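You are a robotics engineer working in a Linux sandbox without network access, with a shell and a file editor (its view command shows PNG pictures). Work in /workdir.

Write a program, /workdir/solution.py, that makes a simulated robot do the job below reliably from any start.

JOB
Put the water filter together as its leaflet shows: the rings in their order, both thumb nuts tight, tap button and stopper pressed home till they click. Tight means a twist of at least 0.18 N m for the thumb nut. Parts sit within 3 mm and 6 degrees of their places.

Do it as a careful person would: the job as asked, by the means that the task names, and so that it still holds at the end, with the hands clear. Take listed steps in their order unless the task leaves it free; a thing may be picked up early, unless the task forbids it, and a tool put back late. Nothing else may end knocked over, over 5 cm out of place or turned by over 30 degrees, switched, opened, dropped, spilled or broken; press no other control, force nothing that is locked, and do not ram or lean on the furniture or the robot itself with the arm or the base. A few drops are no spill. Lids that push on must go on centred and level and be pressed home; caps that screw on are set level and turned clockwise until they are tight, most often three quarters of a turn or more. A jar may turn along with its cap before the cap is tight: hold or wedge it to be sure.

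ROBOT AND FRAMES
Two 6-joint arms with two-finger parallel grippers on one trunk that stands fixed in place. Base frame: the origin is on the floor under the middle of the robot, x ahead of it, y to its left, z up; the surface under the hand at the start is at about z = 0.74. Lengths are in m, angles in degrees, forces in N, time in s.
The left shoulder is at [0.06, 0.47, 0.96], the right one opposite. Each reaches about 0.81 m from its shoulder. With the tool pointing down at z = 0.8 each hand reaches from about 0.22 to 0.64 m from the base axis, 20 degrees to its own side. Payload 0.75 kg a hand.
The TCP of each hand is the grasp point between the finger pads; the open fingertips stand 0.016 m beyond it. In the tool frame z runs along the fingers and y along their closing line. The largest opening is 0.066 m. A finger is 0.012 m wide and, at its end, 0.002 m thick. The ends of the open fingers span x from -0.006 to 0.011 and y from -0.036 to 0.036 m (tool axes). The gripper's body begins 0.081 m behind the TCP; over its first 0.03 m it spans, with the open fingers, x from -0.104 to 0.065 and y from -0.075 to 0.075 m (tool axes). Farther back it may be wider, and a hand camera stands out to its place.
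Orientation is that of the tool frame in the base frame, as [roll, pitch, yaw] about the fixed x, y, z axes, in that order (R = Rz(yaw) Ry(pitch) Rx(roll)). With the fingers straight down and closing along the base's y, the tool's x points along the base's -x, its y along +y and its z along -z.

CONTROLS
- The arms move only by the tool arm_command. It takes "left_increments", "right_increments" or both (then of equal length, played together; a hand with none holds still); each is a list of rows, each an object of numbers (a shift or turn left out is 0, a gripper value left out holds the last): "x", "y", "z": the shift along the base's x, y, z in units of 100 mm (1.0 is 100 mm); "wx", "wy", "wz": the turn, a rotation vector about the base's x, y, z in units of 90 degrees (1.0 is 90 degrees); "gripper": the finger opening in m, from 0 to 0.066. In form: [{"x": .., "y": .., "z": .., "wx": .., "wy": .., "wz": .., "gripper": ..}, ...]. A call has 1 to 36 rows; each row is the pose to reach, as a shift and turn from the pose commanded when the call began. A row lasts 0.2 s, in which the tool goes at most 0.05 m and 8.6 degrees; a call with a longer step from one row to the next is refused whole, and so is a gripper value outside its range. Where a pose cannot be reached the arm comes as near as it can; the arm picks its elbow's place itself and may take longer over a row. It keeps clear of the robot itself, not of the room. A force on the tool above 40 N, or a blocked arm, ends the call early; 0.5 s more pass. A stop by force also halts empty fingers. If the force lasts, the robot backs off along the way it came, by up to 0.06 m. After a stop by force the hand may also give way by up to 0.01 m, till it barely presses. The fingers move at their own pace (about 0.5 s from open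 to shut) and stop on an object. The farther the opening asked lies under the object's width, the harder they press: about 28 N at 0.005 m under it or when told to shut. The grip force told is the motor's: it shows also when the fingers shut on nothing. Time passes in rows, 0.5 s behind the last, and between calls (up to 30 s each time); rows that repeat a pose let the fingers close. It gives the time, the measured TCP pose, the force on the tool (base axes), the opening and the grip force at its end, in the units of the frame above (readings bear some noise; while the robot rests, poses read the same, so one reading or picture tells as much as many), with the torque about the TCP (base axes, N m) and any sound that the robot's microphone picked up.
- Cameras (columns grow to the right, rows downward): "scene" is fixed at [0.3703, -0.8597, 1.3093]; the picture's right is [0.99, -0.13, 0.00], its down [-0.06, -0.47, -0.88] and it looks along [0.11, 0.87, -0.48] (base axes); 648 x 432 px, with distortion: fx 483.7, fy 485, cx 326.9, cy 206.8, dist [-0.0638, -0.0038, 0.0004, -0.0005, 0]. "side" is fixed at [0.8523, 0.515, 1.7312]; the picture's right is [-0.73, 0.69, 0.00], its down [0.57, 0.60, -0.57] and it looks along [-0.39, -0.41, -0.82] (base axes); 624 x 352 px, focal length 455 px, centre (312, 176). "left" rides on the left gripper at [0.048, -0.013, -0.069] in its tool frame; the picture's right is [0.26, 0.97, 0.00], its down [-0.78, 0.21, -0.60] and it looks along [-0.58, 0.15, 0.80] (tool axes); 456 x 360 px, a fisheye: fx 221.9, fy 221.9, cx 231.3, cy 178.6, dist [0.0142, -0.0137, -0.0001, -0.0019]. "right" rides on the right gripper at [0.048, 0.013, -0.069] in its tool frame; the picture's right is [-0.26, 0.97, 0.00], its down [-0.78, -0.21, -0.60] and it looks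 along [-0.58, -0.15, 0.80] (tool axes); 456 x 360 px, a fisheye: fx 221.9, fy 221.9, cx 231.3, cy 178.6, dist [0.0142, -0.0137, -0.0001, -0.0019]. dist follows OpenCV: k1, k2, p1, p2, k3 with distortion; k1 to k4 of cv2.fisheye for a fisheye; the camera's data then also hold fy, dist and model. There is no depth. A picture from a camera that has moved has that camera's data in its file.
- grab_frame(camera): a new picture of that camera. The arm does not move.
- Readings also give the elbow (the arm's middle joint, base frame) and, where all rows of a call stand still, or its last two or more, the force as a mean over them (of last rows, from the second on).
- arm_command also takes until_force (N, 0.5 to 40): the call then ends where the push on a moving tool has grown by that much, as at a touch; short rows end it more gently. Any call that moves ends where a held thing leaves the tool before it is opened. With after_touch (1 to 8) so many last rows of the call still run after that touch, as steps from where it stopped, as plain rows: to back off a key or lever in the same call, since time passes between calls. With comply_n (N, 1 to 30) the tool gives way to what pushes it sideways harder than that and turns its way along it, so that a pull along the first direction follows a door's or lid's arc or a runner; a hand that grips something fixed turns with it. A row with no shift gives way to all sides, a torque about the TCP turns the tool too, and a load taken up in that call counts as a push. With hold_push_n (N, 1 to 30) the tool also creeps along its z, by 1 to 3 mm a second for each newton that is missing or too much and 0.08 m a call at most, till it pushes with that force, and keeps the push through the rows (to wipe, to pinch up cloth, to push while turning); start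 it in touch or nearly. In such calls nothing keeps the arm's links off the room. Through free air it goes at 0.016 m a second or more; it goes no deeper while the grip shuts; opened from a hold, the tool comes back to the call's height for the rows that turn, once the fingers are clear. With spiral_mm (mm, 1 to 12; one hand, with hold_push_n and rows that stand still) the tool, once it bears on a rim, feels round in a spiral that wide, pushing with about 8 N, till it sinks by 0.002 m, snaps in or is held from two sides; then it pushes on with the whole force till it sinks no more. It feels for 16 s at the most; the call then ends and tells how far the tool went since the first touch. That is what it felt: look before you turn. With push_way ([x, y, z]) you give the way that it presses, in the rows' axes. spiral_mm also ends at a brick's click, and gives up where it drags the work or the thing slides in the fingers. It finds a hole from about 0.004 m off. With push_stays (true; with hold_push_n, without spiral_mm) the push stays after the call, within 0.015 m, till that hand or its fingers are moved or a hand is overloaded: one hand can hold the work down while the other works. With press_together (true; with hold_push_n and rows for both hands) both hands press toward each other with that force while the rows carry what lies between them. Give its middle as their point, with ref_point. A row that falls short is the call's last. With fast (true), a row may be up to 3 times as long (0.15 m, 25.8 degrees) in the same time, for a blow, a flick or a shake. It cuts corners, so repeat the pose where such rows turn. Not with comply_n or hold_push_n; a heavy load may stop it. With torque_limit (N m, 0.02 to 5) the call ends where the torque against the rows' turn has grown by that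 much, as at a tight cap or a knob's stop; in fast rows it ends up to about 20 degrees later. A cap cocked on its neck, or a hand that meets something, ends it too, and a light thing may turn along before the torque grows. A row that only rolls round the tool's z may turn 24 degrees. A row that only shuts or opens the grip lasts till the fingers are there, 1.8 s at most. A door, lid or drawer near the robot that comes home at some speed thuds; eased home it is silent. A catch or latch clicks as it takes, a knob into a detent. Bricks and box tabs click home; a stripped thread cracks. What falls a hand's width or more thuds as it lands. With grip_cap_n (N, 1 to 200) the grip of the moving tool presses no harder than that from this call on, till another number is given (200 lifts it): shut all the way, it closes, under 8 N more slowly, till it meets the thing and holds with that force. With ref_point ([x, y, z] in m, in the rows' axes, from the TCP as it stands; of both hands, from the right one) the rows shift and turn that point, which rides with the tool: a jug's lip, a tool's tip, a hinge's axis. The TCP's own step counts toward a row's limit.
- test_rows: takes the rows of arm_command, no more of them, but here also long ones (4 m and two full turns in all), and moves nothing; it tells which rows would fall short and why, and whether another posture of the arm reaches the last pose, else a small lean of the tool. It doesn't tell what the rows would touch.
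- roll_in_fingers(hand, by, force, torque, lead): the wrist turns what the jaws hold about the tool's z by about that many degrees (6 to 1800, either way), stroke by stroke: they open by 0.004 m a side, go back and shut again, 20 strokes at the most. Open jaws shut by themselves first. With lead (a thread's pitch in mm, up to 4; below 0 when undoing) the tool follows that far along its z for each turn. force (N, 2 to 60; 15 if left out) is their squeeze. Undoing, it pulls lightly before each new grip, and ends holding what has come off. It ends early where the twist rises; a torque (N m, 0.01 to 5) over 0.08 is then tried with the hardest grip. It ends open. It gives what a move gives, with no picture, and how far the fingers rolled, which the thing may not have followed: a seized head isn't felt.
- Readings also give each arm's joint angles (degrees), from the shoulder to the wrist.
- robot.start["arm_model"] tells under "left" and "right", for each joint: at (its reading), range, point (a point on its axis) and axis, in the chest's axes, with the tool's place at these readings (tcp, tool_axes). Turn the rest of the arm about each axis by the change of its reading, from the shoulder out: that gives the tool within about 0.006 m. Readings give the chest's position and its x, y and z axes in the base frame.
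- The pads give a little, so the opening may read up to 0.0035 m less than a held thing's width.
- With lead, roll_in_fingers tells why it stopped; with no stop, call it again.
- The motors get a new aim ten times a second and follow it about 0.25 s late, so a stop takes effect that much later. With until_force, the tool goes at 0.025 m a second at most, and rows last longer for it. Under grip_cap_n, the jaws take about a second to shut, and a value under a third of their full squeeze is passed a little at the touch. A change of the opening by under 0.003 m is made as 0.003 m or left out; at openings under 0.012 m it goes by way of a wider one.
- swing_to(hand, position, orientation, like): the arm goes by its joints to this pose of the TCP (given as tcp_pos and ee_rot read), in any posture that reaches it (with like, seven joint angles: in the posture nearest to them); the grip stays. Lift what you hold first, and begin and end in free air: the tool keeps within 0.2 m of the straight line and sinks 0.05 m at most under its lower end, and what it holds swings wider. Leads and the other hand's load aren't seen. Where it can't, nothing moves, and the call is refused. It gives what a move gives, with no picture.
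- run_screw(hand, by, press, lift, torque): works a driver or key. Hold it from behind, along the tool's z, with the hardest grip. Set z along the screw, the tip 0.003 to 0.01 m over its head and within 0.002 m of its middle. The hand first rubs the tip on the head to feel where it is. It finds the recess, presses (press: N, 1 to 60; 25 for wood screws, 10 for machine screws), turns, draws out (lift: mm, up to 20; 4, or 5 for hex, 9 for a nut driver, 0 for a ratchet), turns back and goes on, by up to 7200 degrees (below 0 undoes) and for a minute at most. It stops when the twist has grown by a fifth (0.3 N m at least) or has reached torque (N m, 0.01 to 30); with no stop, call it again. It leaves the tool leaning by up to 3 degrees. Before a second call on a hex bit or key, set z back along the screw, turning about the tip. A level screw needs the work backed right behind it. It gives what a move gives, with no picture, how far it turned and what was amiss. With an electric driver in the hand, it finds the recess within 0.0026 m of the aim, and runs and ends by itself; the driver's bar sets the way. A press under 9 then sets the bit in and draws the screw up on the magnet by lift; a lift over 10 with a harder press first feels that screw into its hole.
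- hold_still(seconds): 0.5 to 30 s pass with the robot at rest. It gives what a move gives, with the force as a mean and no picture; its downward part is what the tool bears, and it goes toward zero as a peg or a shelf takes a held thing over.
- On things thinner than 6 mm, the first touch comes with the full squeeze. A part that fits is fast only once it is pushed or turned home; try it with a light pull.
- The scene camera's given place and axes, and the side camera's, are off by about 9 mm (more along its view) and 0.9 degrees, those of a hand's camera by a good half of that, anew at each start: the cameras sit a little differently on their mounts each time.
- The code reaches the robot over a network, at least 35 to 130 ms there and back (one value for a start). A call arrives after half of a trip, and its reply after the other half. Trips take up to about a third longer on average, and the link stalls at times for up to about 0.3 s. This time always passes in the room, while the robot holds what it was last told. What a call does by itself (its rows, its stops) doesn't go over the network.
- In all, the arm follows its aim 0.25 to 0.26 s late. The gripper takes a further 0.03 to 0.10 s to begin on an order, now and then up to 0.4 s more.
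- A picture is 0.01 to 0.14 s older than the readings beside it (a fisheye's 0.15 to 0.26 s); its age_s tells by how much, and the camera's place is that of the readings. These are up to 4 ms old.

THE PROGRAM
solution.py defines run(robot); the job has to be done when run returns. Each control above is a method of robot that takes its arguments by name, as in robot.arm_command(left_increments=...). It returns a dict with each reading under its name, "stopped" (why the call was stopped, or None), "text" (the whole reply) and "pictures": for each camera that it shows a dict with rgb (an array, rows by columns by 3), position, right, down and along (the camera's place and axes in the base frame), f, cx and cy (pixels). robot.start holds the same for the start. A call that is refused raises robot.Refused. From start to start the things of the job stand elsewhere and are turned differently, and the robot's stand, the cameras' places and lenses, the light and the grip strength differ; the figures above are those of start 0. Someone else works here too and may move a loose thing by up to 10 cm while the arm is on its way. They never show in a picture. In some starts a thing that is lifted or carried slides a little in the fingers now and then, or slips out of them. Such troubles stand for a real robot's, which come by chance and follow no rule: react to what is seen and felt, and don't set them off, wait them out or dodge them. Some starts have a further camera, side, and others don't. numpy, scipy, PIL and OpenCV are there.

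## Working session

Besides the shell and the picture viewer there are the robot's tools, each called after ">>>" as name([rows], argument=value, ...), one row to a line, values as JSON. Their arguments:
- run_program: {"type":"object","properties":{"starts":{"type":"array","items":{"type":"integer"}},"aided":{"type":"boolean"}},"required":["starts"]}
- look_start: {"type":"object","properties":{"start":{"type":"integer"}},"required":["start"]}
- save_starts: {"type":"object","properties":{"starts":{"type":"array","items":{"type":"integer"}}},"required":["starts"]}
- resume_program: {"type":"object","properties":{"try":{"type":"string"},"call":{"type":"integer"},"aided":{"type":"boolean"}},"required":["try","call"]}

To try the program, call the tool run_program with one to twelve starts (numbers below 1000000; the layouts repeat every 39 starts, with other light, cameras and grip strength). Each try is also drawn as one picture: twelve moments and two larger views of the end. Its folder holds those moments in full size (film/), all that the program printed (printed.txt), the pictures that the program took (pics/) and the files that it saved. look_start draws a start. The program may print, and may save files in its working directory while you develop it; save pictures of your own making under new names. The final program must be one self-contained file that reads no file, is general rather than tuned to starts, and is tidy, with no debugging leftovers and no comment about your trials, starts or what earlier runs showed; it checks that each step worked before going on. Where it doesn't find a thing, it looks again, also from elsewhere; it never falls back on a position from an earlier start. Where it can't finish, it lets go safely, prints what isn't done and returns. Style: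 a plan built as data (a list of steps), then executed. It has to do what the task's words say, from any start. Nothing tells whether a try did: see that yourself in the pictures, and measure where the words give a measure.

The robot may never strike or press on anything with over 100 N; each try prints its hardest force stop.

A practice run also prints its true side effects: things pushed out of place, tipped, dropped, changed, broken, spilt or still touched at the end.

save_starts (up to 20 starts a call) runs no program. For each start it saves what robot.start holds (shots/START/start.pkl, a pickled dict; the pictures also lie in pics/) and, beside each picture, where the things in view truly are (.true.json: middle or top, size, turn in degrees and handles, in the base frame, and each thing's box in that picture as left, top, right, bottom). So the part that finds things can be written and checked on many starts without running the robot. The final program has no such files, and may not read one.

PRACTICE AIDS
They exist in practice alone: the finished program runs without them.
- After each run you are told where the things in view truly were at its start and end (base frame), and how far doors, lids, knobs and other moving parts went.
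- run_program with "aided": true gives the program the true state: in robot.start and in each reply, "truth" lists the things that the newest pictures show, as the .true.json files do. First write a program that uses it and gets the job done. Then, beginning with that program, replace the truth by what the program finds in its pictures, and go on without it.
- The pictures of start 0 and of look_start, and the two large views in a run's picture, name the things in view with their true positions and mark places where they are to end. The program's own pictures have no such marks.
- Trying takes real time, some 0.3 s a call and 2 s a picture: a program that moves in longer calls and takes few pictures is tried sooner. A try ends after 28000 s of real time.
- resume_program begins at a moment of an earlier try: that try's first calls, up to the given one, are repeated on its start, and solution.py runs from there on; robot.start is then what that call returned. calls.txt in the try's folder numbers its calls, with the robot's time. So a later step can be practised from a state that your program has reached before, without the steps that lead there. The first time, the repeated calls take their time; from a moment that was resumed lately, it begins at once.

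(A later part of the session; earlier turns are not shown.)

```bash
cd /workdir; cat src/e_fitting.py src/f_arm.py
```

```text
# ---------------------------------------------------------------- fitting shapes to pictures

FLAT = np.array([0.02, 0.02, 1e-4, 2e-4, 2e-4, 1e-4])
STANDING = np.array([0.02, 0.02, 1e-4, 1e-4, 1e-4, 0.1])
LOOSE = np.array([0.02, 0.02, 0.02, 0.3, 0.3, 1e-4])
NEARLY = np.array([0.003, 0.003, 0.0015, 0.03, 0.03, 1e-4])
UPRIGHT = np.array([0.003, 0.003, 0.003, 0.01, 0.01, 1e-4])
GRIPPED = np.array([0.004, 0.0015, 0.004, 0.06, 0.15, 1e-4])


@dataclass(eq=False)
class Thing:
    """A part, with its pose in the room (in the tool frame while held) and how sure that is, in its own axes."""
    kind: Kind
    pose: np.ndarray
    spread: np.ndarray = field(default_factory=FLAT.copy)
    holder: Calibration = None
    stretch: tuple = (1.0, 1.0, 1.0)

    @property
    def place(self):
        return self.pose[:3, 3]

    @property
    def axis(self):
        return self.pose[:3, 2]


@dataclass(eq=False)
class View:
    """A picture, where it was taken from, and the error found in that."""
    picture: Picture
    calibration: Calibration
    angles: np.ndarray
    opening: float
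    error: np.ndarray = field(default_factory=lambda: np.zeros(6))
    known: tuple = (None, None)

    def camera(self):
        state = self.error.tobytes() + self.calibration.errors.tobytes()
        if self.known[0] != state:
            self.known = state, nudged(self.calibration.tool(self.angles) @ self.calibration.mount(), self.error)
        return self.known[1]

    def stiffness(self):
        """Inverse covariance of the camera's error: mostly play in the arm's joints."""
        play = self.calibration.camera_slopes(self.angles)[:, :6] * np.repeat([6e-4, 0.0012], 3)
        return np.linalg.inv(np.diag(np.repeat([2e-4, 5e-4], 3) ** 2) + play @ play.T)

    def locate(self, thing, camera):
        """The thing's pose in the camera's frame."""
        return inverse(thing.holder.mount() if thing.holder else camera) @ thing.pose

    def sees(self, points, others, camera):
        """Which points (camera frame) lie in the picture, clear of the fingers and of other things."""
        seen = self.picture.contains(self.picture.project(points))
        if seen.any():
            mount = self.calibration.mount()
            seen &= ~behind_fingers(mount[:3, 3], carry(mount, points), self.opening)
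        ways = points / norm(points, axis=1, keepdims=True)
        for other in others if seen.any() else ():
            if other.holder in (None, self.calibration):
                T = self.locate(other, camera)
                if (norm(T[:3, 3]) ** 2 - (ways @ T[:3, 3]) ** 2).min() < other.kind.extent ** 2:
                    seen &= other.kind.depth(inverse(T)[:3, 3], carry(inverse(T), points)) < 5e-4
        return seen


@dataclass
class Edges:
    """Points on a thing's edges as one view should show them."""
    pixels: np.ndarray
    normals: np.ndarray
    slopes: np.ndarray
    share: np.ndarray
    outline: np.ndarray
    points: np.ndarray


def expected_edges(view, thing, others=()):
    camera, picture = view.camera(), view.picture
    T = view.locate(thing, camera)
    if thing.holder not in (None, view.calibration) or angle_between(T[:3, 3], UP) > 1.1 + thing.kind.extent / norm(T[:3, 3]):
        return None
    eye = inverse(T)[:3, 3] / thing.stretch
    T[:3, :3] *= thing.stretch
    rows = thing.kind.edges(eye)
    if len(rows):
        rows = rows[view.sees(carry(T, rows[:, :3]), [other for other in others if other is not thing], camera)]
    if len(rows) < 6:
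        return None
    points, outward = rows[:, :3], rows[:, 6:9]
    seen = carry(T, points)
    slopes = picture.slopes(seen) @ T[:3, :3]
    tangents = np.einsum("nij,nj->ni", slopes, rows[:, 3:6])
    stretch = norm(tangents, axis=1) + 1e-9
    normals = tangents[:, ::-1] * [1, -1] / stretch[:, None]
    normals *= np.where(np.einsum("ni,nij,nj->n", normals, slopes, outward) < 0, -1, 1)[:, None]
    push = np.einsum("ni,nij->nj", normals, slopes)
    return Edges(picture.project(seen), normals, np.hstack([push, np.cross(points, push)]),
                 (stretch * rows[:, 9] / 4).clip(max=1), thing.kind.depth(eye, points + 3e-4 * outward, 1.0) < 1e-5, points)


def contrast(change):
    """Strength of a change in colour; hue counts for more than brightness."""
    grey = change.mean(-1)
    return np.sqrt(0.5 * grey ** 2 + 1.5 * ((change - grey[..., None]) ** 2).sum(-1))


def nearest_edges(picture, edges, reach, colour=None):
    """Offset to the likeliest edge across each expected point, and how much it counts."""
    along = np.arange(-reach - 1, reach + 1.01, 0.5)
    line = edges.pixels[:, None] + edges.normals[:, None] * along[:, None]
    sideways = (edges.normals[:, ::-1] * [1, -1])[:, None]
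    profile = sum(picture.sample(line + step * sideways) for step in (-1, 0, 1)) / 3
    strength, along = contrast(profile[:, 2:] - profile[:, :-2]), along[1:-1]
    before, peak, after = strength[:, :-2], strength[:, 1:-1], strength[:, 2:]
    merit = np.sqrt(peak) * np.exp(-0.5 * (along[1:-1] / reach) ** 2) * ((peak >= before) & (peak > after))
    if colour not in (None, "white"):
        inside, outside = (picture.sample(line[:, 2:-2] + step * edges.normals[:, None], picture.likeness(colour))
                           for step in (-2, 2))
        merit *= np.where(edges.outline[:, None], 0.3 + (inside - outside).clip(0), 0.3 + inside)
    best = np.arange(len(merit)), merit.argmax(1)
    before, peak, after = before[best], peak[best], after[best]
    offset = along[1:-1][best[1]] + 0.25 * ((before - after) / (before - 2 * peak + after - 1e-9)).clip(-2, 2)
    return offset, ((peak - 2.5) / 8).clip(0, 1) * (merit[best] > 0) * edges.share


def adjust(views, things, reaches=(5, 3, 2, 2), others=(), cameras=False, calibrations=()):
    """Moves things, and if asked the cameras and calibrations, till the things' edges lie on those in the pictures."""
    free_views = list(views) if cameras else []
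    blocks = [*things, *free_views, *calibrations]
    ends = np.cumsum([18 if isinstance(block, Calibration) else 6 for block in blocks])
    slots = {id(block): np.arange(start, end) for block, start, end in zip(blocks, np.r_[0, ends], ends)}
    expected = [thing.pose for thing in things]
    prior = block_diag(*[np.diag(thing.spread ** -2.0) for thing in things], *[view.stiffness() for view in free_views],
                       *[np.diag(arm.spread ** -2.0) for arm in calibrations])
    for reach in reaches:
        pull = prior @ np.concatenate([difference(thing.pose, start) for thing, start in zip(things, expected)]
                                      + [-view.error for view in free_views]
                                      + [arm.expected - arm.errors for arm in calibrations])
        terms = []
        for view in views:
            camera = view.camera()
            moves, index = (np.eye(6), slots[id(view)]) if cameras else (np.zeros((6, 0)), np.arange(0))
            if view.calibration in calibrations:
                moves = np.hstack([moves, view.calibration.camera_slopes(view.angles)])
                index = np.r_[index, slots[id(view.calibration)]]
            for thing in things:
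                edges = expected_edges(view, thing, dict.fromkeys([*things, *others]))
                if edges:
                    seen_from = 0 * moves if thing.holder else -adjoint(inverse(view.locate(thing, camera))) @ moves
                    terms.append((np.r_[slots[id(thing)], index], edges.slopes @ np.hstack([np.eye(6), seen_from]),
                                  edges.outline, *nearest_edges(view.picture, edges, reach, thing.kind.colour)))
        step = np.zeros(ends[-1])
        for scale in (reach, reach / 2, max(reach / 4, 0.6)):
            H, b = prior.copy(), pull.copy()
            for index, J, outline, offset, weight in terms:
                weight = weight / (1 + ((offset - J @ step[index]) / scale) ** 2)
                # An outline may look a little too wide or narrow all round, through blur and glare.
                widen = weight * outline
                weighted = J.T * weight - np.outer(J.T @ widen, widen) / (widen.sum() + 0.25 ** -2)
                H[np.ix_(index, index)] += weighted @ J
                b[index] += weighted @ offset
            step = np.linalg.solve(H, b)
        for thing in things:
            thing.pose = nudged(thing.pose, step[slots[id(thing)]])
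        for view in free_views:
            view.error = view.error + step[slots[id(view)]]
        for arm in calibrations:
            arm.errors = arm.errors + step[slots[id(arm)]]


def agreement(views, thing, others=()):
    """The share of a thing's expected edges that the views show."""
    found, total = 0.0, 4.0
    for view in views:
        edges = expected_edges(view, thing, others)
        if edges:
            tolerance = max(1.0, 7e-4 * np.median(norm(edges.slopes[:, :3], axis=1)))
            offset, weight = nearest_edges(view.picture, edges, round(2 * tolerance), thing.kind.colour)
            found, total = found + weight @ np.exp(-(offset / tolerance) ** 2), total + edges.share.sum()
    return found / total / thing.kind.clearness


def refit(views, thing, others=(), reaches=(8, 5, 3, 2, 2)):
    """Fits a thing from where it is thought to be. Tells how well it then agrees with the views."""
    adjust(views, [thing], reaches, others)
    return agreement(views, thing, others)


def colouring(views, thing, others=()):
    """How much of its colour a thing shows along the inside of its edges."""
    found, total = 0.0, 4.0
    for view in views:
        edges = expected_edges(view, thing, others)
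        if edges:
            inside = view.picture.sample((edges.pixels - 1.5 * edges.normals)[None], view.picture.likeness(thing.kind.colour))
            found, total = found + inside[0] @ edges.share, total + edges.share.sum()
    return found / total
# ---------------------------------------------------------------- moving an arm

WIDE_OPEN, LIGHT_PUSH = 0.066, 3.0
# The joints are springs with dry friction that grows with their load.
LINK_WEIGHTS = (16.0, 10.0, 4.0)
SAG = np.radians([0.0, 0.205, 0.18, 0.55, 0.45, 0.0])
GIVE = np.radians([0.44, 0.205, 0.18, 0.9, 0.8, 2.8])
STICTION = np.radians([0.26, 0.11, 0.11, 0.1, 0.08, 0.27])
DRAG = np.radians([0.0, 0.1, 0.1, 0.0, 0.0, 0.0])


class Trouble(Exception):
    """A step did not work out."""


class Stopped(Trouble):
    """A move ended early."""


def sag_and_friction(angles, push=(0.0, 0.0, 0.0)):
    """How far a command has to lead each joint to bear the arm and a push at the tool, and how much more to move it."""
    *frames, tool = joint_frames(angles)
    ends = [T[:3, 3] for T in (frames[1], frames[2], frames[4], tool)]
    levers = [weight * (end - start) for weight, start, end in zip(LINK_WEIGHTS, ends, ends[1:])]
    weight = np.array([T[:3, axis] @ np.cross(sum(levers[first:], np.zeros(3)), UP)
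                       for T, axis, first in zip(frames, JOINT_AXES, (0, 0, 1, 2, 2, 3))])
    load = np.dot(push, jacobian(angles)[:3])
    return SAG * weight + GIVE * load, STICTION + DRAG * abs(weight + load)


def straight_path(start, goal, step, turn_step=5.0):
    """Evenly spaced poses on the line from start (left out) to goal."""
    shift, vector = goal[:3, 3] - start[:3, 3], turn_vector(goal[:3, :3] @ start[:3, :3].T)
    count = max(1, math.ceil(norm(shift) / step), math.ceil(deg(norm(vector)) / turn_step))
    return np.array([pose(start[:3, 3] + part * shift, turn(part * vector) @ start[:3, :3])
                     for part in np.arange(1, count + 1) / count])


def joint_path(postures, step=0.03, turn_step=6.5):
    """Postures along the joints' straight way through the given ones (the first left out), a row apart."""
    path = []
    for start, end in zip(postures, postures[1:]):
        tools = joint_frames(np.linspace(start, end, 9))[-1]
        shift = norm(np.diff(tools[:, :3, 3], axis=0), axis=1).max()
        swing = Rotation.from_matrix(tools[1:, :3, :3] @ np.swapaxes(tools[:-1, :3, :3], 1, 2)).magnitude().max()
        count = math.ceil(max(8 * shift / step, deg(8 * swing) / turn_step, deg(abs(end - start).max()) / 10, 1e-3))
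        path.extend(np.linspace(start, end, count + 1)[1:])


class Arm:
    """One arm, moved in true poses. It keeps track of its command (the aim) and of how far that leads each joint."""

    def __init__(self, robot, name):
        self.robot, self.name = robot, name
        start = robot.start
        shoulder = np.add(start["chest position"], start["arm_model"][name]["point"][1])
        mount = inverse(self.read_pose(start)) @ Picture(start["pictures"][name]).read_pose
        self.calibration = Calibration(shoulder, mount)
        self.held, self.snaps = None, 0
        self.note(start)
        self.lead = sag_and_friction(self.angles)[0]
        self.aim = self.calibration.read_tool(self.angles + self.lead)
        self.aim_checks = 0

    def read_pose(self, reply):
        rotation = Rotation.from_euler("xyz", reply[self.name + "_ee_rot"], degrees=True)
        return pose(reply[self.name + "_tcp_pos"], rotation.as_matrix())

    def note(self, reply):
        self.reply = reply
        self.angles = self.calibration.read_angles(self.read_pose(reply))
        self.opening = reply[self.name + "_opening"]
        self.snaps += "snap" in str(reply.get("heard"))

    @property
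    def tool(self):
        return self.calibration.tool(self.angles)

    def send(self, aims, grip=None, **options):
        """Plays aims as rows."""
        rows = []
        for T in np.vstack([straight_path(start, end, 0.045, 8.5) for start, end in zip([self.aim, *aims], aims)]):
            shift, vector = T[:3, 3] - self.aim[:3, 3], turn_vector(T[:3, :3] @ self.aim[:3, :3].T)
            rows.append(dict(zip(("x", "y", "z", "wx", "wy", "wz"), np.r_[shift / 0.1, vector / rad(90)].round(6).tolist())))
            if grip is not None:
                rows[-1]["gripper"] = float(np.clip(grip, 0, WIDE_OPEN))
        self.note(self.robot.arm_command(**{self.name + "_increments": rows}, **options))
        self.aim = aims[-1]
        if self.reply["stopped"]:
            self.aim, self.aim_checks, self.lead = self.read_pose(self.reply), 1, np.zeros(6)
            raise Stopped(f"the {self.name} arm was stopped: {self.reply['stopped']}")

    def follow(self, postures, grip=None, push=(0.0, 0.0, 0.0), free=True, **options):
        """Goes through the postures, leading each joint by its sag and friction."""
        if comfort(postures).min() < -LEEWAY:
            raise Trouble(f"the {self.name} arm cannot go that way")
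        last, run = self.angles, np.zeros(6)
        for batch in np.array_split(postures, math.ceil(len(postures) / 28)):
            aims = []
            for posture in batch:
                sag, friction = sag_and_friction(posture, push)
                self.lead = (self.lead + 12 * (posture - last)).clip(sag - friction, sag + friction)
                run = np.where(run * (posture - last) < 0, 0, run) + posture - last
                aims.append(self.calibration.read_tool(posture + self.lead))
                last = posture
            self.send(aims + aims[-1:] * 2, grip, **options)
        if free:
            self.check_aim(last + self.lead, abs(run) > rad(1.5))

    def check_aim(self, aimed, sliding):
        """Corrects the aim as it is believed to stand, by where the joints have come to rest in free air."""
        sag, friction = sag_and_friction(self.angles)
        lead = np.where(sliding, self.lead, (aimed - self.angles).clip(sag - friction, sag + friction))
        step = difference(self.aim, self.calibration.read_tool(self.angles + lead))
        self.aim_checks = 1 if norm(step[:3]) > 0.006 else min(self.aim_checks + 1, 4)
        self.aim = nudged(self.aim, step / self.aim_checks)

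    def go_straight(self, goal, step=0.015, **options):
        self.follow(self.calibration.angles(straight_path(self.tool, goal, step)), **options)

    def creep(self, aim, rows, way=-UP):
        """Creeps along a way for so many rows, pushing lightly. Tells how far it went."""
        before, start = self.angles, self.tool
        self.send([aim] * rows, hold_push_n=LIGHT_PUSH, push_way=way.tolist())
        went = (self.tool - start)[:3, 3] @ way
        sag, friction = sag_and_friction(self.angles, LIGHT_PUSH * way * (rows > 2 and went < 0.008))
        self.lead = (self.lead + 12 * (self.angles - before)).clip(sag - friction, sag + friction)
        crept = (self.calibration.read_tool(self.angles + self.lead) - self.aim)[:3, 3] @ way
        self.aim, self.aim_checks = shifted(self.aim, crept * way), 1
        return went

    def close_in(self, goal, point, way=-UP):
        """Creeps the last stretch to a goal while the wrist, which sticks least, steers a point of the tool.

        Tells how far short of the goal it has been held up."""
        high, low = shifted(goal, -0.03 * way), shifted(goal, -0.02 * way)
        self.follow(self.calibration.angles(np.vstack([straight_path(self.tool, high, 0.01), straight_path(high, low, 0.004)])))
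        self.send([turned_about(self.aim, self.calibration.shoulder[:3, 3], -self.lead[0] * UP)])
        self.lead[0], progress, across = 0.0, [1.0], np.eye(3) - np.outer(way, way)
        while True:
            miss = carry(goal, point) - carry(self.tool, point)
            if miss @ way < 0.001 or sum(progress[-4:]) < 0.001 or len(progress) > 40:
                return miss @ way
            steering = np.linalg.pinv(-across @ skew(self.tool[:3, :3] @ (point + WRIST_TO_TCP * UP)), 0.4)
            vector = 0.8 * steering @ miss * (norm(across @ miss) > 4e-4)
            aim = turned_about(self.aim, carry(self.aim, -WRIST_TO_TCP * UP), vector)
            progress.append(self.creep(aim, 1 if miss @ way < 0.007 else 2, way))

    def lower(self, height):
        """Creeps down till the tool is at a height or comes to rest on something. Tells how far above that height it is."""
        for _ in range(12):
            left = self.tool[2, 3] - height
            if left < 0.001 or self.creep(self.aim, 8 if left > 0.012 else 5) < 0.0012:
                break
        return self.tool[2, 3] - height

    def relax(self):
        """Takes back any push, so that the tool stays where it is when the fingers open."""
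        self.lead = sag_and_friction(self.angles)[0]
        self.send([self.calibration.read_tool(self.angles + self.lead)] * 2)

        self.send([self.aim] * 3, opening)

    def look(self):
        picture = Picture(self.robot.grab_frame(camera=self.name)["pictures"][self.name])
        return View(picture, self.calibration, self.angles, self.opening)
```

```bash
cd /workdir; cat src/g_room.py src/h_grasps.py
```

```text
# ---------------------------------------------------------------- keeping clear

BOARD_SIZE = np.array([0.165, 0.44])
PLATFORM_FRONT, PLATFORM_TOP = 0.17, 0.833
BACK_OF_TABLE, LEAFLET_TOP = 0.58, 0.98


def finger_balls():
    """Points on one finger (y outward from its pad), each with the room it should keep."""
    balls = []
    for z in (16, 9, 1, -8, -18, -30, -42, -56, -70):
        back = 16 - z
        xs = np.linspace(-1.9 - 0.36 * min(back, 73), 29 if z < -45 else 7.8 + 0.205 * back, 2 + (back > 10) + (back > 40))
        balls += [(x, y, z, 0.05 * back) for x in xs for y in (0.1 * back, min(1.9 + 0.43 * back, 27))]
    return 1e-3 * np.array(balls)


FINGER_BALLS = finger_balls()
HAND_BALLS = 1e-3 * np.array(
    [(x, y, z, 4) for x in (-20, 20) for y in (-73, -45, 45, 73) for z in (-80, -98)]
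    + [(0, y, -92, 16) for y in (-58, -30, 0, 30, 58)]
    + [(x, y, z, size) for y in (-9, 9) for x, z, size in ((51, -79, 14), (32, -92, 13), (-92, -119, 24))]
    + [(-55, 0, -122, 18), (0, 0, -120, 31), (0, 0, -160, 37), (0, 0, -200, 40)])


def gripper_balls(opening):
    finger = FINGER_BALLS + [0, opening / 2, 0, 0]
    return np.vstack([finger, finger * [1, -1, 1, 1], HAND_BALLS])


def arm_balls(calibration, postures, opening, load=None):
    """Centres [posture, ball, axis] and radii of balls that cover the forearm, the gripper and what it holds."""
    frames = calibration.frames(postures)
    balls = gripper_balls(opening)
    if load is not None:
        rim = carry(load.pose, load.kind.rims[::6, :3])
        balls = np.vstack([balls, np.column_stack([rim, np.full(len(rim), 0.002)])])
    forearm = np.outer([0, 0.06, 0.12, 0.18, 0.24], UP)
    return (np.concatenate([carry(frames[-1], balls[:, :3]), carry(frames[2], forearm)], axis=1),
            np.r_[balls[:, 3], 0.05, 0.04, 0.035, 0.035, 0.04])


def box_distance(excess):
    """Distance from a box, given how far points lie beyond it along each axis."""
    return norm(excess.clip(0), axis=-1) + excess.max(-1).clip(max=0)


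def detours(start, goal):
    """Ways for the joints from start to goal, by their corners: straight, raised from the shoulder, then at random."""
    lifts, dice = np.outer([0, 5, 10, 16, 24, 34], [0, -rad(1), 0, 0, 0, 0]), np.random.default_rng(0)
    for up, down in sorted(np.ndindex(6, 6), key=sum):
        yield [start] + [start + lifts[up]] * bool(up) + [goal + lifts[down]] * bool(down) + [goal]
    for scatter in np.radians(np.linspace(3, 25, 400)):
        corners = dice.normal([start, (start + goal) / 2, goal] + dice.choice(lifts, 3), scatter)
        if comfort(corners).min() > 0:
            yield [start, *corners, goal]


class Room:
    """What stands around: the table, the board, the parts and the robot."""

    def __init__(self, arms):
        self.arms, self.things = arms, []
        self.board = self.backdrop = None

    def beyond_board(self, points):
        """How far points lie outside the board, along each of its axes."""
        return abs(carry(inverse(self.board), points)) - np.r_[BOARD_SIZE, (BOARD - TABLE) / 2]

    def ground_distance(self, points):
        if self.board is None:
            return points[..., 2] - BOARD - BASE.top
        return np.minimum(points[..., 2] - TABLE, box_distance(self.beyond_board(points)))

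    def lacks(self, kind):
        return kind.count - sum(thing.kind is kind for thing in self.things)

    def around(self, thing=None):
        """The other things that stand in the room."""
        return [other for other in self.things if other is not thing and not other.holder]

    def gap_at(self, place):
        """How far a place on the table lies outside the nearest thing's circle."""
        return min([norm(thing.place[:2] - place[:2]) - thing.kind.radius for thing in self.around()], default=1.0)

    def misfit(self, thing):
        """By how much more than the fit's doubt a thing would float over what bears it, or be sunk in that."""
        points = carry(thing.pose, thing.kind.rims[:, :3])
        gaps = [other.kind.distance(carry(inverse(other.pose), points)) for other in self.around(thing)
                if norm(other.place - thing.place) < other.kind.extent + thing.kind.extent]
        return max(abs(np.min([self.ground_distance(points), *gaps])) - 0.002, 0.0)

    def clearance(self, arm, postures, opening, load=None, things=None, leeway=0.0):
        """For each posture the least room that the arm and its load keep, at most 0.03."""
        room = np.full(len(postures), -1.0)
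        allowed = np.flatnonzero(comfort(postures) > -leeway)
        for first in range(0, len(allowed), 500):
            index = allowed[first:first + 500]
            points, radii = arm_balls(arm.calibration, postures[index], opening, load)
            gaps = np.minimum(self.ground_distance(points), self.fixture_distance(arm, points)) - radii
            for thing in self.around() if things is None else things:
                near = norm(points - thing.place, axis=-1) < thing.kind.extent + radii + 0.03
                distance = thing.kind.distance(carry(inverse(thing.pose), points[near]))
                gaps[near] = np.minimum(gaps[near], distance - np.broadcast_to(radii, near.shape)[near])
            room[index] = gaps.min(1).clip(max=0.03)
        return room

    def fixture_distance(self, arm, points):
        """Distance from the robot's platform, the arm's own foot and whatever stands behind the board."""
        shoulder = arm.calibration.shoulder[:3, 3]
        distance = np.minimum(box_distance(points[..., ::2] - [PLATFORM_FRONT, PLATFORM_TOP]), box_distance(np.stack(
            [norm(points[..., :2] - shoulder[:2], axis=-1) - 0.075, points[..., 2] - shoulder[2] - 0.04], -1))) - 0.008
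        far = points[..., 0] > BACK_OF_TABLE - 0.06
        if self.backdrop is not None and far.any():
            sideways = self.backdrop.query(points[far][:, :2], distance_upper_bound=0.08)[0].clip(max=1)
            distance[far] = np.minimum(distance[far], np.hypot(sideways, (points[far][:, 2] - LEAFLET_TOP).clip(0)))
        return distance

    def route(self, arm, goal, opening):
        """Postures on a clear way to the goal."""
        first, last = self.clearance(arm, np.array([arm.angles, goal]), opening, arm.held, leeway=np.inf)
        best, most = None, -np.inf
        for count, corners in enumerate(detours(arm.angles, goal)):
            path = joint_path(corners, 0.012, 4)
            room = self.clearance(arm, path, opening, arm.held, leeway=LEEWAY)
            gain = 0.002 * np.arange(len(path)) - 0.001
            wanted = np.minimum(first + gain, last + gain[::-1]).clip(max=0.02)
            if np.all(room > wanted.clip(max=0.004) - 0.001) and (room - wanted).min() > most:
                best, most = corners, (room - wanted).min()
            if most >= (0 if count < 36 else -0.008):
                break
        if best is None:
            raise Trouble(f"there is no clear way for the {arm.name} arm")
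        return joint_path(best)


# ---------------------------------------------------------------- choosing grasps

PINCH = np.array([0.003, 0.0, 0.011])
FINGERS_DOWN = np.diag([-1.0, 1.0, -1.0])
SPINS = np.array([spun(angle) for angle in np.radians(np.arange(0, 360, 12))])
HEADINGS = np.radians(np.arange(0, 360, 45))
HEADROOM, NUT_HEADROOM = 0.045, 0.035
STROKE_STEP = 4


def grasp_pose(kind, lean, rise=0.0, side=0, askew=0.0, spin=0.0):
    """The tool in a part's frame, leaning from its axis by so many degrees and closing across it, squarely or askew."""
    R = turn(rad(spin) * UP) @ turn([rad(askew), 0, 0]) @ turn([0, -rad(lean), 0]) @ FINGERS_DOWN
    height = kind.grip_height + rise * min(max(2 * math.cos(rad(lean)), -1), 1)
    return pose([0, side * kind.grip_radius, height] - R @ PINCH, R)


def square_grasps(kind):
    """The proper ways to hold a kind of part, and what each costs."""
    choices = [(lean, rise, side) for lean in range(-174, 180, 6) for rise in (0, 0.002, 0.004)
               for side in ((-1, 1) if kind.grip_radius else (0,))]
    lean, rise, _ = np.array(choices).T
    return np.array([grasp_pose(kind, *choice) for choice in choices]), np.sin(np.radians(lean)) ** 2 + 3 * (rise / kind.top) ** 2 + 60 * rise + 0.3 * (lean < 0)


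def gap_for(kind, narrow=False):
    return min(kind.width + (0.009 if narrow else 0.016), WIDE_OPEN)


def way_back(tools):
    """The steepest way out from between open fingers."""
    across = tools[..., :3, 1]
    way = UP - across * across[..., 2:]
    return way / norm(way, axis=-1, keepdims=True)


def strain(postures):
    """A cost for postures near the joints' ends or with the wrist far turned."""
    return 3 * np.exp(-comfort(postures).clip(0) / rad(8)) + 0.15 * np.nan_to_num(postures[:, 3] ** 2 + postures[:, 5] ** 2)


@dataclass
class Stop:
    """A pose where a part lies or is to go, what stands around, and how far above it the way has to be clear."""
    pose: np.ndarray
    things: list
    headroom: float = HEADROOM
    final: bool = False


@dataclass
class Move:
    """Which arm picks a part up, with which pose of the tool, how awkward that is, and where it takes the part."""
    arm: Arm
    tool: np.ndarray
    cost: float
    stop: Stop


def rate_tools(room, arm, tools, kind, stop, spare=0.0005):
    """A cost for each pose of the tool at a stop, infinite if it or the way up from it is out of reach or blocked."""
    cost = np.where(tools[:, 2, 2] < -0.3, 0.0, np.inf)
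    least = np.full(len(tools), 0.01)
    things = [*stop.things, Thing(kind, stop.pose)]
    ways = np.tile(UP, (len(tools), 1)) if stop.final else way_back(tools)
    for height in (0, stop.headroom, 0.4 * stop.headroom):
        index = np.flatnonzero(np.isfinite(cost))
        postures = arm.calibration.angles(shifted(tools[index], height * ways[index]))
        least[index] = np.minimum(least[index], room.clearance(arm, postures, gap_for(kind, stop.final), things=things))
        cost[index] = np.where(least[index] > spare, np.maximum(cost[index], strain(postures)), np.inf)
    return cost + 3 * np.exp(-least.clip(spare) / 0.002)


def rate_grasps(room, grasps, kind, stop):
    """For each arm and grasp, the best pose of the tool round the part's axis at a stop, and its cost."""
    tools = (stop.pose @ SPINS)[None] @ grasps[:, None]
    costs = np.array([rate_tools(room, arm, tools.reshape(-1, 4, 4), kind, stop).reshape(tools.shape[:2]) for arm in room.arms])
    return tools[np.arange(len(grasps)), costs.argmin(2)], costs.min(2)


def awkward_grasps(room, kind, stop):
    """Grasps for a part in a tight spot, found by trying many and varying the best, and what each costs."""
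    dice = np.random.default_rng(0)
    low, high = np.array([[-200, 0, 0, -90, -20], [200, 0.007, 0, 90, 380]])
    choices = dice.uniform(low, high, (12000, 5))
    for scatter in ([6, 0.002, 0, 10, 10], [3, 0.001, 0, 5, 5], [2, 0.0005, 0, 3, 3], [0] * 5):
        grasps = np.array([grasp_pose(kind, *choice) for choice in choices])
        costs = 1 + 200 * choices[:, 1] + 3 * np.sin(np.radians(2 * choices[:, 3])) ** 2
        best = np.argsort(costs + np.min([rate_tools(room, arm, stop.pose @ grasps, kind, stop, -0.05) for arm in room.arms], axis=0))[:20]
        choices = np.vstack([choices[best], dice.normal(np.repeat(choices[best], 40, axis=0), scatter).clip(low, high)])
    return grasps[best], costs[best]


def ways_to_grip(room, kind, stop):
    """The grasps that take a part at a stop, square ones if there are good ones, with the tool's poses and the costs."""
    grasps, grasp_costs = square_grasps(kind)
    tools, costs = rate_grasps(room, grasps, kind, stop)
    if costs.min() > 3 and kind.radius < 0.03:
        grasps, grasp_costs = map(np.concatenate, zip((grasps, grasp_costs), awkward_grasps(room, kind, stop)))
        tools, costs = rate_grasps(room, grasps, kind, stop)
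    return grasps, tools, costs + grasp_costs


def within_reach(room, kind, stop):
    return np.isfinite(rate_grasps(room, square_grasps(kind)[0], kind, stop)[1]).sum() > 3


def free_places(room, kind, things, count=5):
    """Places on the board, far apart, with room for a part and for the fingers round it."""
    places = carry(room.board, [[x, y, 0] for x in np.linspace(-0.125, 0.125, 11) for y in np.linspace(-0.4, 0.4, 33)])
    gaps = np.min([norm(other.place[:2] - places[:, :2], axis=1) - other.kind.radius - 0.04 * (other.kind is BASE)
                   for other in things], axis=0) - kind.radius
    merit = np.where(gaps > 0.008, gaps.clip(max=0.045) - 0.1 * abs(places[:, 0] - 0.39) - 0.04 * abs(abs(places[:, 1]) - 0.18), -1)
    chosen = []
    while len(chosen) < count and merit.max() > -1:
        chosen.append(places[merit.argmax()])
        merit[norm(places - chosen[-1], axis=1) < 0.11] = -1
    return chosen


def plan_move(room, thing, goal):
    """The first move that takes a part towards its goal: right there, or to a place to regrasp it. None if there is none."""
    kind, others = thing.kind, room.around(thing)
    grasps, grasp_costs = square_grasps(kind)
    stops = [Stop(thing.pose, others), goal]
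    tools, costs = zip(*(rate_grasps(room, grasps, kind, stop) for stop in stops))
    sideways = [slanted(90, heading) for heading in HEADINGS if kind.radius < 0.03]
    for axes, enough in (([], 10), ([UP], 19), (sideways, np.inf)) if np.isfinite(costs[0]).any() else ():
        stops += [Stop(lying(kind, place, axis, BOARD), others) for axis in axes for place in free_places(room, kind, others)]
        costs = [*costs, *(rate_grasps(room, grasps, kind, stop)[1] for stop in stops[len(costs):])]
        moves = np.array(costs)[:, None] + np.array(costs) + grasp_costs
        to_go, towards = dijkstra(np.nan_to_num(moves.min((2, 3)) + 3, posinf=0), indices=1, return_predecessors=True)
        if to_go[0] < enough:
            arm, grasp = divmod(moves[0, towards[0]].argmin(), len(grasps))
            return Move(room.arms[arm], tools[0][arm, grasp], costs[0][arm, grasp], stops[towards[0]])
    return None


def plan_fetch(room, thing, places, others):
    """A move that takes a part to one of the places, gripped askew if need be. None if there is none."""
    kind, tilt = thing.kind, tilt_of(thing.pose)
    axes = [UP] if tilt < 60 else [-UP] if tilt > 150 else [slanted(90, heading) for heading in HEADINGS]
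    grasps, tools, costs = ways_to_grip(room, kind, Stop(thing.pose, room.around(thing)))
    few = np.argsort(costs.min(0))[:20]
    best, least = None, np.inf
    for rank, place in enumerate(places):
        for stop in (Stop(lying(kind, place, axis, BOARD), others) for axis in axes):
            totals = costs[:, few] + rate_grasps(room, grasps[few], kind, stop)[1] + 0.5 * rank
            if totals.min() < least:
                arm, grasp = divmod(totals.argmin(), len(few))
                best, least = Move(room.arms[arm], tools[arm, few[grasp]], costs[arm, few[grasp]], stop), totals.min()
    return best


def find_blocker(room, thing):
    """The thing that keeps the hand from a part most; of equal ones the smallest."""
    others = room.around(thing)
    near = sorted(others, key=lambda other: other.kind.distance(carry(inverse(other.pose), thing.place)))[:3]
    costs = [ways_to_grip(room, thing.kind, Stop(thing.pose, [other for other in others if other is not blocker]))[2].min()
             + 5 * blocker.kind.extent for blocker in near]
    return near[np.argmin(costs)]


def plan_stroke(room, nut):
    """The arm and the tool's poses for the longest clockwise turn that can be given to a nut, leaning little if it can be."""
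    best, most = None, 0.0
    upright = nut.pose @ np.array([spun(-angle) for angle in np.radians(np.arange(0, 720, STROKE_STEP))])
    for arm in room.arms:
        for lean in range(-60, 66, 6):
            tools = upright @ grasp_pose(NUT, lean, 0.001)
            postures = arm.calibration.angles(tools)
            clear = room.clearance(arm, postures[:len(tools) // 2], gap_for(NUT, True), things=room.around(nut)) > 0.002
            fine = np.tile(clear, 2) & (comfort(postures) > rad(3))
            fine[1:] &= np.nan_to_num(abs(np.diff(postures, axis=0)).max(1), nan=9) < rad(12)
            first, end = max(np.flatnonzero(np.diff(np.r_[0, fine, 0])).reshape(-1, 2), key=np.ptp, default=(0, 0))
            middle, merit = (first + end) // 2, min(end - first, 60) / (1 + abs(lean) / 60 + 0.1 * (lean < 0))
            if merit > most and comfort(arm.calibration.angles(shifted(tools[middle], NUT_HEADROOM * UP))) > 0:
                best, most = (arm, tools[max(first, middle - 30):min(end, middle + 30)]), merit
    if best is None or len(best[1]) < 10:
        raise Trouble("there is no room to turn the thumb nut")
    return best


# ---------------------------------------------------------------- choosing viewpoints

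VIEW_POSES = np.array([pose(rotation=turn_onto(UP, slanted(lean, heading)) @ FINGERS_DOWN) @ spin for spin in SPINS[::3]
                       for lean in (0, 18, 36, 52) for heading in np.radians(np.arange(0, 360, 30 if lean else 360))])


def viewpoint(room, arm, point, distance, views=()):
    """The cost and the posture of the best look at a point, from about so far before the fingers and from a new side."""
    farther = np.repeat([1.0, 1.6, 2.6], len(VIEW_POSES))
    tools = np.tile(VIEW_POSES, (3, 1, 1))
    tools[:, :3, 3] = point - 0.012 * tools[:, :3, 0] - distance * farther[:, None] * tools[:, :3, 2]
    postures = arm.calibration.angles(tools)
    clear = room.clearance(arm, postures, WIDE_OPEN) > 0.014
    if not clear.any():
        return np.inf, None
    postures, eyes = postures[clear], (tools[clear] @ arm.calibration.mount())[:, :3, 3]
    ways = (eyes - point) / norm(eyes - point, axis=1, keepdims=True)
    cost = (strain(postures) + 0.2 * abs(postures - arm.angles).max(1) + 3 * np.log(farther[clear])
            + ((np.arccos(ways[:, 2]) - rad(35)) / rad(25)) ** 2)
    for thing in room.around():
        for corner in carry(inverse(thing.pose), point + CORNERS):
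            if 0.003 < thing.kind.distance(corner) < 0.25 and norm(thing.place - point) > 0.01:
                cost += 2 * (thing.kind.depth(corner, carry(inverse(thing.pose), eyes)) > 0)
    for view in views:
        cost += 5 * np.exp(-(np.arccos((ways @ unit(view.camera()[:3, 3] - point)).clip(-1, 1)) / rad(40)) ** 2)
    return cost.min(), postures[cost.argmin()]
```

```bash
cd /workdir; cat src/i_survey.py src/j_plan.py
```

```text
# ---------------------------------------------------------------- finding things

WORK_AREA = np.array([[0.16, -0.68], [0.78, 0.68]])
PART_HEIGHT = 0.759


def on_level(camera, rays, height):
    """Where rays (camera frame) meet a level plane, and how far away."""
    ways = np.einsum("...ij,...j->...i", camera[..., :3, :3], rays)
    distance = (camera[..., 2, 3] - height) / np.maximum(-ways[..., 2], 1e-3)
    return camera[..., :2, 3] + distance[..., None] * ways[..., :2], distance


def colour_spots(view):
    """The colour and the ray of each patch that could be a small part."""
    camera, spots = view.camera(), []
    for number, colour in enumerate(TINTS):
        mask = (view.picture.likeness(colour) > 0.5).astype(np.uint8)
        for contour in cv2.findContours(mask, cv2.RETR_LIST, cv2.CHAIN_APPROX_NONE)[0]:
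            if 20 < len(contour) < 200 and cv2.contourArea(contour, True) < -0.055 * len(contour) ** 2:
                rays = view.picture.rays(contour)
                ray = unit(rays.mean(0))
                place, distance = on_level(camera, ray, PART_HEIGHT)
                if (0.009 < norm(rays - ray, axis=1).mean() * distance < 0.034 and distance < 0.55
                        and np.all((place > WORK_AREA[0]) & (place < WORK_AREA[1])) and view.sees(rays, (), camera).all()):
                    spots.append((number, ray))
    return spots


def calibrate_roughly(views):
    """Finds the joint offsets at which the colour spots of different views fall together on the table."""
    arms = list({id(view.calibration): view.calibration for view in views}.values())
    spots = [(number, colour, ray) for number, view in enumerate(views) for colour, ray in colour_spots(view)]
    number, colour, rays = (np.array(column) for column in zip(*spots))
    owner = np.array([arms.index(views[each].calibration) for each in number])
    angles = np.array([views[each].angles for each in number])
    first, second = np.nonzero((number[:, None] < number) & (colour[:, None] == colour))

    def scatter(offsets, width, pairs):
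        places = np.zeros((len(rays), 2))
        for index, (arm, offset) in enumerate(zip(arms, offsets.reshape(-1, 6))):
            own = owner == index
            places[own] = on_level(arm.tool(angles[own] + offset * arm.spread[:6]) @ arm.mount(), rays[own], PART_HEIGHT)[0]
        gaps = ((places[first[pairs]] - places[second[pairs]]) ** 2).sum(1)
        return 0.25 * offsets @ offsets - np.exp(-0.5 * gaps / width ** 2).sum()

    offsets = np.zeros((len(arms), 6))
    for index in range(len(arms)):
        pairs = (owner[first] == index) & (owner[second] == index)
        trials = np.tile(offsets, (7 ** 3, 1, 1))
        trials[:, index, 3:] = 0.8 * (np.indices((7, 7, 7)).reshape(3, -1).T - 3)
        offsets = min(trials, key=lambda trial: scatter(trial.ravel(), 0.015, pairs))
    for width in (0.012, 0.006):
        offsets = minimize(scatter, offsets.ravel(), (width, slice(None)), tol=0.05).x
    for arm, offset in zip(arms, offsets.reshape(-1, 6)):
        arm.errors[:6] += offset * arm.spread[:6]


class Overhead:
    """Many views laid over each other on level planes, as maps of the work area."""

    CELL = 0.002

    def __init__(self, views, others=()):
        self.views, self.masks = views, []
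        self.cells = np.stack(np.meshgrid(*(np.arange(*span, self.CELL) for span in WORK_AREA.T), indexing="ij"), -1)
        for view in views:
            camera, picture = view.camera(), view.picture
            pixels = np.stack(np.meshgrid(np.arange(1.5, picture.width, 4), np.arange(1.5, picture.height, 4)), -1)
            rays = picture.rays(pixels)
            clear = view.sees(rays * on_level(camera, rays, PART_HEIGHT)[1][:, None].clip(0, 1), others, camera)
            self.masks.append(cv2.erode(clear.reshape(pixels.shape[:2]).astype(np.float32), None))

    def mean(self, height, measure):
        """The mean over the views of measure(picture, pixels) at a height, and how well each cell is seen."""
        points = np.dstack([self.cells, np.full(self.cells.shape[:2], height)]).astype(np.float32)
        total = weights = 0.0
        for view, mask in zip(self.views, self.masks):
            camera = view.camera()
            local = (points - camera[:3, 3].astype(np.float32)) @ camera[:3, :3].astype(np.float32)
            pixels = view.picture.project(local)
            sharpness = (0.33 * max(camera[2, 3] - height, 0) / (local ** 2).sum(-1)) ** 2
            weight = view.picture.sample((pixels - 1.5) / 4, mask) * sharpness.clip(0, 2) * (sharpness > 0.04)
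            total, weights = total + weight * measure(view.picture, pixels), weights + weight
        return total / (weights + 0.15), weights

    def at(self, layer, points):
        return map_coordinates(layer, np.moveaxis((points[..., :2] - WORK_AREA[0]) / self.CELL, -1, 0), order=1)

    def band(self, inner, outer):
        """A ring-shaped filter that sums to 1, and the direction of each of its cells as a complex number."""
        reach = int(outer / self.CELL) + 2
        offsets = self.CELL * np.arange(-reach, reach + 1)
        offsets = offsets[:, None] + 1j * offsets
        ring = (np.minimum(abs(offsets) - inner, outer - abs(offsets)) / self.CELL + 0.5).clip(0, 1)
        return ring / ring.sum(), np.exp(1j * np.angle(offsets))

    def edges(self, height):
        """Strength of the edges, with twice their direction as the phase."""
        def measure(picture, pixels):
            down, right = np.gradient(picture.sample(pixels), axis=(0, 1))
            tensor = ((down + 1j * right) ** 2).mean(-1)
            return tensor / (abs(tensor) + 6.0 ** 2)
        return self.mean(height, measure)[0]

    def circles(self, edges, radius, slack):
        """For each cell, how well the edges follow a circle round it."""
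        ring, direction = self.band(radius - slack, radius + slack)
        return fftconvolve(edges, ring / direction ** 2, "same").real

    def patches(self, colour, height, radius):
        """For each cell, how much of a colour there is in a disc round it, wide areas of that colour left out."""
        likeness = self.mean(height, lambda picture, pixels: picture.sample(pixels, picture.likeness(colour)))[0]
        likeness = cv2.morphologyEx(likeness, cv2.MORPH_TOPHAT, (self.band(-1, 0.036)[0] > 0).astype(np.uint8))
        return fftconvolve(likeness, self.band(-1, 0.8 * radius)[0], "same")

    def peaks(self, score, least, apart=0.025):
        """The places of the score's peaks, the highest first."""
        top = (score == cv2.dilate(score, np.ones((2 * int(apart / self.CELL / 1.4) + 1,) * 2))) & (score > least)
        return self.cells[top][np.argsort(-score[top])]


def find_board(overhead):
    """The board's pose: the rectangle of its size that stands out brightest from the table."""
    shade = overhead.mean(BOARD, lambda picture, pixels: np.log(picture.sample(pixels)[..., 1:].sum(-1) + 40))[0]
    slopes = np.dstack(np.gradient(shade)).reshape(-1, 2).clip(-0.1, 0.1)
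    fits = []
    for heading in np.radians(np.arange(-20, 20.1, 0.25)):
        axes = turn(heading * UP)[:, :2].T
        middle, score = np.array([0, 0, (BOARD + TABLE) / 2]), 0.0
        for axis, half in zip(axes, BOARD_SIZE):
            along = overhead.cells.reshape(-1, 2) @ axis[:2] / overhead.CELL + 500
            rise = np.convolve(np.bincount(along.round().astype(int), slopes @ axis[:2], 1000), [1, 2, 1], "same")
            span = round(2 * half / overhead.CELL)
            both = np.sqrt(rise[:-span].clip(0) * -rise[span:].clip(max=0))
            middle, score = middle + axis * ((both.argmax() - 500) * overhead.CELL + half), score + both.max()
        fits.append((score, pose(middle, turn(heading * UP))))
    return max(fits, key=lambda fit: fit[0])[1]


def find_backdrop(room, views):
    """The wide pale areas behind the board, such as the leaflet, as a tree of places."""
    overhead = Overhead(views, [thing for thing in room.things if thing.kind.radius > 0.025])
    pale = overhead.mean(TABLE + 0.004, lambda picture, pixels: picture.sample(pixels, picture.likeness("white")))[0] > 0.3
    pale &= room.beyond_board(np.dstack([overhead.cells, pale]))[..., :2].max(-1) > 0.01
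    for thing in room.things:
        pale &= norm(overhead.cells - thing.place[:2], axis=-1) > thing.kind.radius * (1 + 0.5 * (thing.kind is TANK))
    pale = cv2.morphologyEx(pale.astype(np.uint8), cv2.MORPH_OPEN, np.ones((14, 14))) > 0
    return cKDTree(np.vstack([overhead.cells[pale & (overhead.cells[..., 0] > BACK_OF_TABLE)], WORK_AREA[1]]))


def best_views(views, point, others, count):
    """The views that show a point from nearest by."""
    rated = []
    for view in views:
        local = carry(inverse(view.camera()), point + CORNERS)
        rated.append(view.sees(local, others, view.camera()).mean() ** 2 / norm(local[0]))
    return [views[index] for index in np.argsort(rated)[::-1][:count] if rated[index] > 0]


def find_base(views, overhead):
    """The base by its top rim, set so that its rods fall on dark spots and its tap on the side that shows one."""
    place = overhead.peaks(overhead.circles(overhead.edges(BOARD + 0.135), 0.087, 0.003), 0)[0]
    poses = np.array([spun(heading) for heading in np.radians(np.arange(180))])
    poses = np.vstack([shifted(poses, [*place + 0.001 * (np.array(step) - 8), BOARD]) for step in np.ndindex(17, 17)])
    dark = sum(overhead.mean(BOARD + height, lambda picture, pixels: 255 - picture.sample(pixels)[..., 2])[0]
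               for height in (0.15, 0.18, 0.21))
    dark = cv2.morphologyEx(dark, cv2.MORPH_TOPHAT, np.ones((9, 9)))
    best = poses[overhead.at(dark, carry(poses, RODS.tubes[:, [4, 5, 2]])).prod(1).argmax()]
    bases = [Thing(BASE, best @ spun(heading), STANDING) for heading in (0, math.pi)]
    for base in bases:
        adjust(views, [base], (2, 2))
    return max(bases, key=lambda base: agreement(views, Thing(TAP, base.pose), [base]))


def recognise(room, views, kinds, place, thorough=True, guess=None):
    """The part that fits best at a place, lying flat or in any other way, and its score. A guess comes with close views."""
    views = views if guess else best_views(views, np.r_[place[:2], PART_HEIGHT], room.things, 6)
    others = [other for other in room.things if norm(other.place[:2] - place[:2]) < other.kind.extent + 0.15]
    inset = -room.beyond_board(np.r_[place[:2], BOARD])[:2].max()

    def fitted(thing, reaches):
        return refit(views, thing, others, reaches) - 15 * room.misfit(thing), thing

    def best(trials):
        rough = sorted((fitted(thing, (10, 6, 3) if guess else (5, 3)) for thing in trials), key=lambda fit: -fit[0])
        return max((fitted(thing, (3, 2, 2)) for _, thing in rough[:4]), key=lambda fit: fit[0])

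    flat = best([Thing(kind, lying(kind, place, axis, BOARD if inset > 0 else TABLE), FLAT if thorough or inset > 0.008 else LOOSE)
                 for kind in kinds for axis in (UP, -UP)[:2 - kind.two_faced]])
    if not thorough or flat[0] > 0.68 and not -0.03 < inset < 0.004 and not guess:
        return flat
    other = best([Thing(kind, lying(kind, place, slanted(tilt, heading), BOARD if inset > 0.01 else TABLE), LOOSE)
                  for kind in ([flat[1].kind] if flat[0] > 0.68 else kinds) for tilt in (25, 52, 90, 130, 160)[:5 - 2 * kind.two_faced]
                  for heading in HEADINGS[::1 + (tilt > 135)]] + [replace(guess, spread=LOOSE) for guess in [guess] if guess])
    score, thing = other if other[0] > flat[0] + 0.03 and 5 < tilt_of(other[1].pose) < 175 or other[0] > flat[0] + 0.15 else flat
    if thing.kind.two_faced and thing.axis[2] < 0:
        thing.pose = nudged(thing.pose, [0, 0, 0, math.pi, 0, 0])
    return score, thing


def find_large(room, views):
    """Adds the base, the tank and the lid to the room, where they are not known yet."""
    overhead = Overhead(views, [thing for thing in room.things if thing.kind is BASE])
    if room.lacks(BASE):
        room.things.append(find_base(views, overhead))
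    for kind, rim in ((TANK, TANK.top), (LID, -0.005)):
        if room.lacks(kind):
            score = overhead.circles(overhead.edges(BOARD - 0.002 + rim - kind.bottom), kind.radius - 0.001, 0.004)
            for place in [place for place in overhead.peaks(score, 0.15) if room.gap_at(place) > 0.03][:1]:
                thing = Thing(kind, lying(kind, place, UP, BOARD - 0.002), LOOSE)
                if refit(views, thing, room.things) > 0.35:
                    room.things.append(thing)


def likely_places(room, views):
    """Places where unknown small parts may lie, the likeliest first, each with the colour seen there."""
    overhead = Overhead(views, [thing for thing in room.things if thing.kind in (BASE, LID)])
    low, high = overhead.edges(BOARD + 0.015), overhead.edges(BOARD + 0.059)
    patches = np.array([overhead.patches(colour, PART_HEIGHT, 0.016) for colour in TINTS])
    coloured = patches.max(0) + 0.7 * (overhead.circles(low, 0.02, 0.002) + overhead.circles(low, 0.0055, 0.0015))
    white = overhead.patches("white", BOARD + 0.027, 0.026) + maximum_filter(
        overhead.circles(high, 0.0266, 0.002) + overhead.circles(high, 0.004, 0.002), 3)
    return ([(place, TINTS[np.argmax([overhead.at(layer, place[None]) for layer in patches])]) for place in overhead.peaks(coloured, 0.3)]
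            + [(place, "white") for place in overhead.peaks(white, 0.4)])


def find_small(room, views, thorough=True):
    """Adds the small parts that the views show and that are not known yet. Gives the places that stay in doubt."""
    doubtful = []
    for place, colour in likely_places(room, views):
        kinds = [kind for kind in KINDS if kind.colour == colour and room.lacks(kind)]
        if kinds and room.gap_at(place) > 0.004 and sum(each == colour for _, each, _ in doubtful) < 4:
            score, thing = recognise(room, views, kinds, place, thorough)
            if score > (0.5 if thorough else 0.4):
                room.things.append(thing)
            else:
                doubtful.append((score, colour, thing))
    return [thing for _, _, thing in sorted(doubtful, key=lambda fit: -fit[0]) if room.lacks(thing.kind)]


def take_stock(room, views):
    """Calibrates the arms on the views of a survey, and finds the board and the things."""
    calibrations = [arm.calibration for arm in room.arms]
    calibrate_roughly(views)
    for thorough in (False, True):
        room.things, room.board = [], find_board(Overhead(views))
        find_large(room, views)
        doubtful = find_small(room, views, thorough)
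        marks = [thing for thing in room.things if thorough or thing.kind not in (BASE, CANDLE)]
        adjust(views, marks, (2, 2, 2) if thorough else (4, 3, 3, 2, 2), room.things, True, calibrations)
    room.backdrop = find_backdrop(room, views)
    return doubtful


def hidden_places(room, views):
    """The places on and round the board that the views show worst."""
    overhead = Overhead(views, room.around())
    seen = overhead.mean(PART_HEIGHT, lambda picture, pixels: 1)[1]
    cells = np.dstack([overhead.cells, seen])
    open_ground = np.all(room.beyond_board(cells)[..., :2] < 0.07, axis=-1) & (cells[..., 0] > PLATFORM_FRONT + 0.03)
    for thing in room.around():
        open_ground &= norm(overhead.cells - thing.place[:2], axis=-1) > thing.kind.radius + 0.012
    return overhead.peaks(fftconvolve(open_ground / (1 + seen), overhead.band(-1, 0.03)[0], "same"), 0.15, 0.12)


# ---------------------------------------------------------------- the plan


@dataclass(frozen=True)
class Step:
    """What to do with a part, and where its middle then lies on its support (mm).

    A fitted part is lowered from so many mm over its place and slides the last mm of these; a pressed one may get so many N."""
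    action: str
    kind: Kind
    place: tuple
    drop: float = 0.0
    slide: float = 0.0
    force: float = 0.0
    support: Kind = BASE

    @property
    def slot(self):
        return self.kind, self.place[1]

    def __str__(self):
        return f"{self.action} a {self.kind.name}" if self.kind.count > 1 else f"{self.action} the {self.kind.name}"


def on_both_rods(action, kind, height, drop=0.0, slide=0.0):
    return [Step(action, kind, (0, y, height), drop, slide) for y in (39, -39)]


PLAN = [
    Step("fit", BUTTON, (116.1, 0, 71.5), 46, 12.5),
    Step("press", BUTTON, (116.1, 0, 70), force=16),
    *on_both_rods("fit", SEAT, 137.9, 119, 86),
    *on_both_rods("fit", MINERAL, 151.4, 110, 77),
    *on_both_rods("fit", CARBON, 169.4, 92, 59),
    *on_both_rods("fit", SAND, 187.4, 74, 41),
    *on_both_rods("fit", CANDLE, 173.4, 95, 54),
    *on_both_rods("fit", NUT, 219, 41, 8),
    *on_both_rods("tighten", NUT, 212),
    Step("fit", TANK, (0, 0, 185.9), 110, 9.5),
    Step("fit", LID, (0, 0, 61.6), 42, 9, support=TANK),
    Step("fit", STOPPER, (0, 0, 21), 43, 10, support=LID),
    Step("press", STOPPER, (0, 0, 19), force=40, support=LID),
]
```

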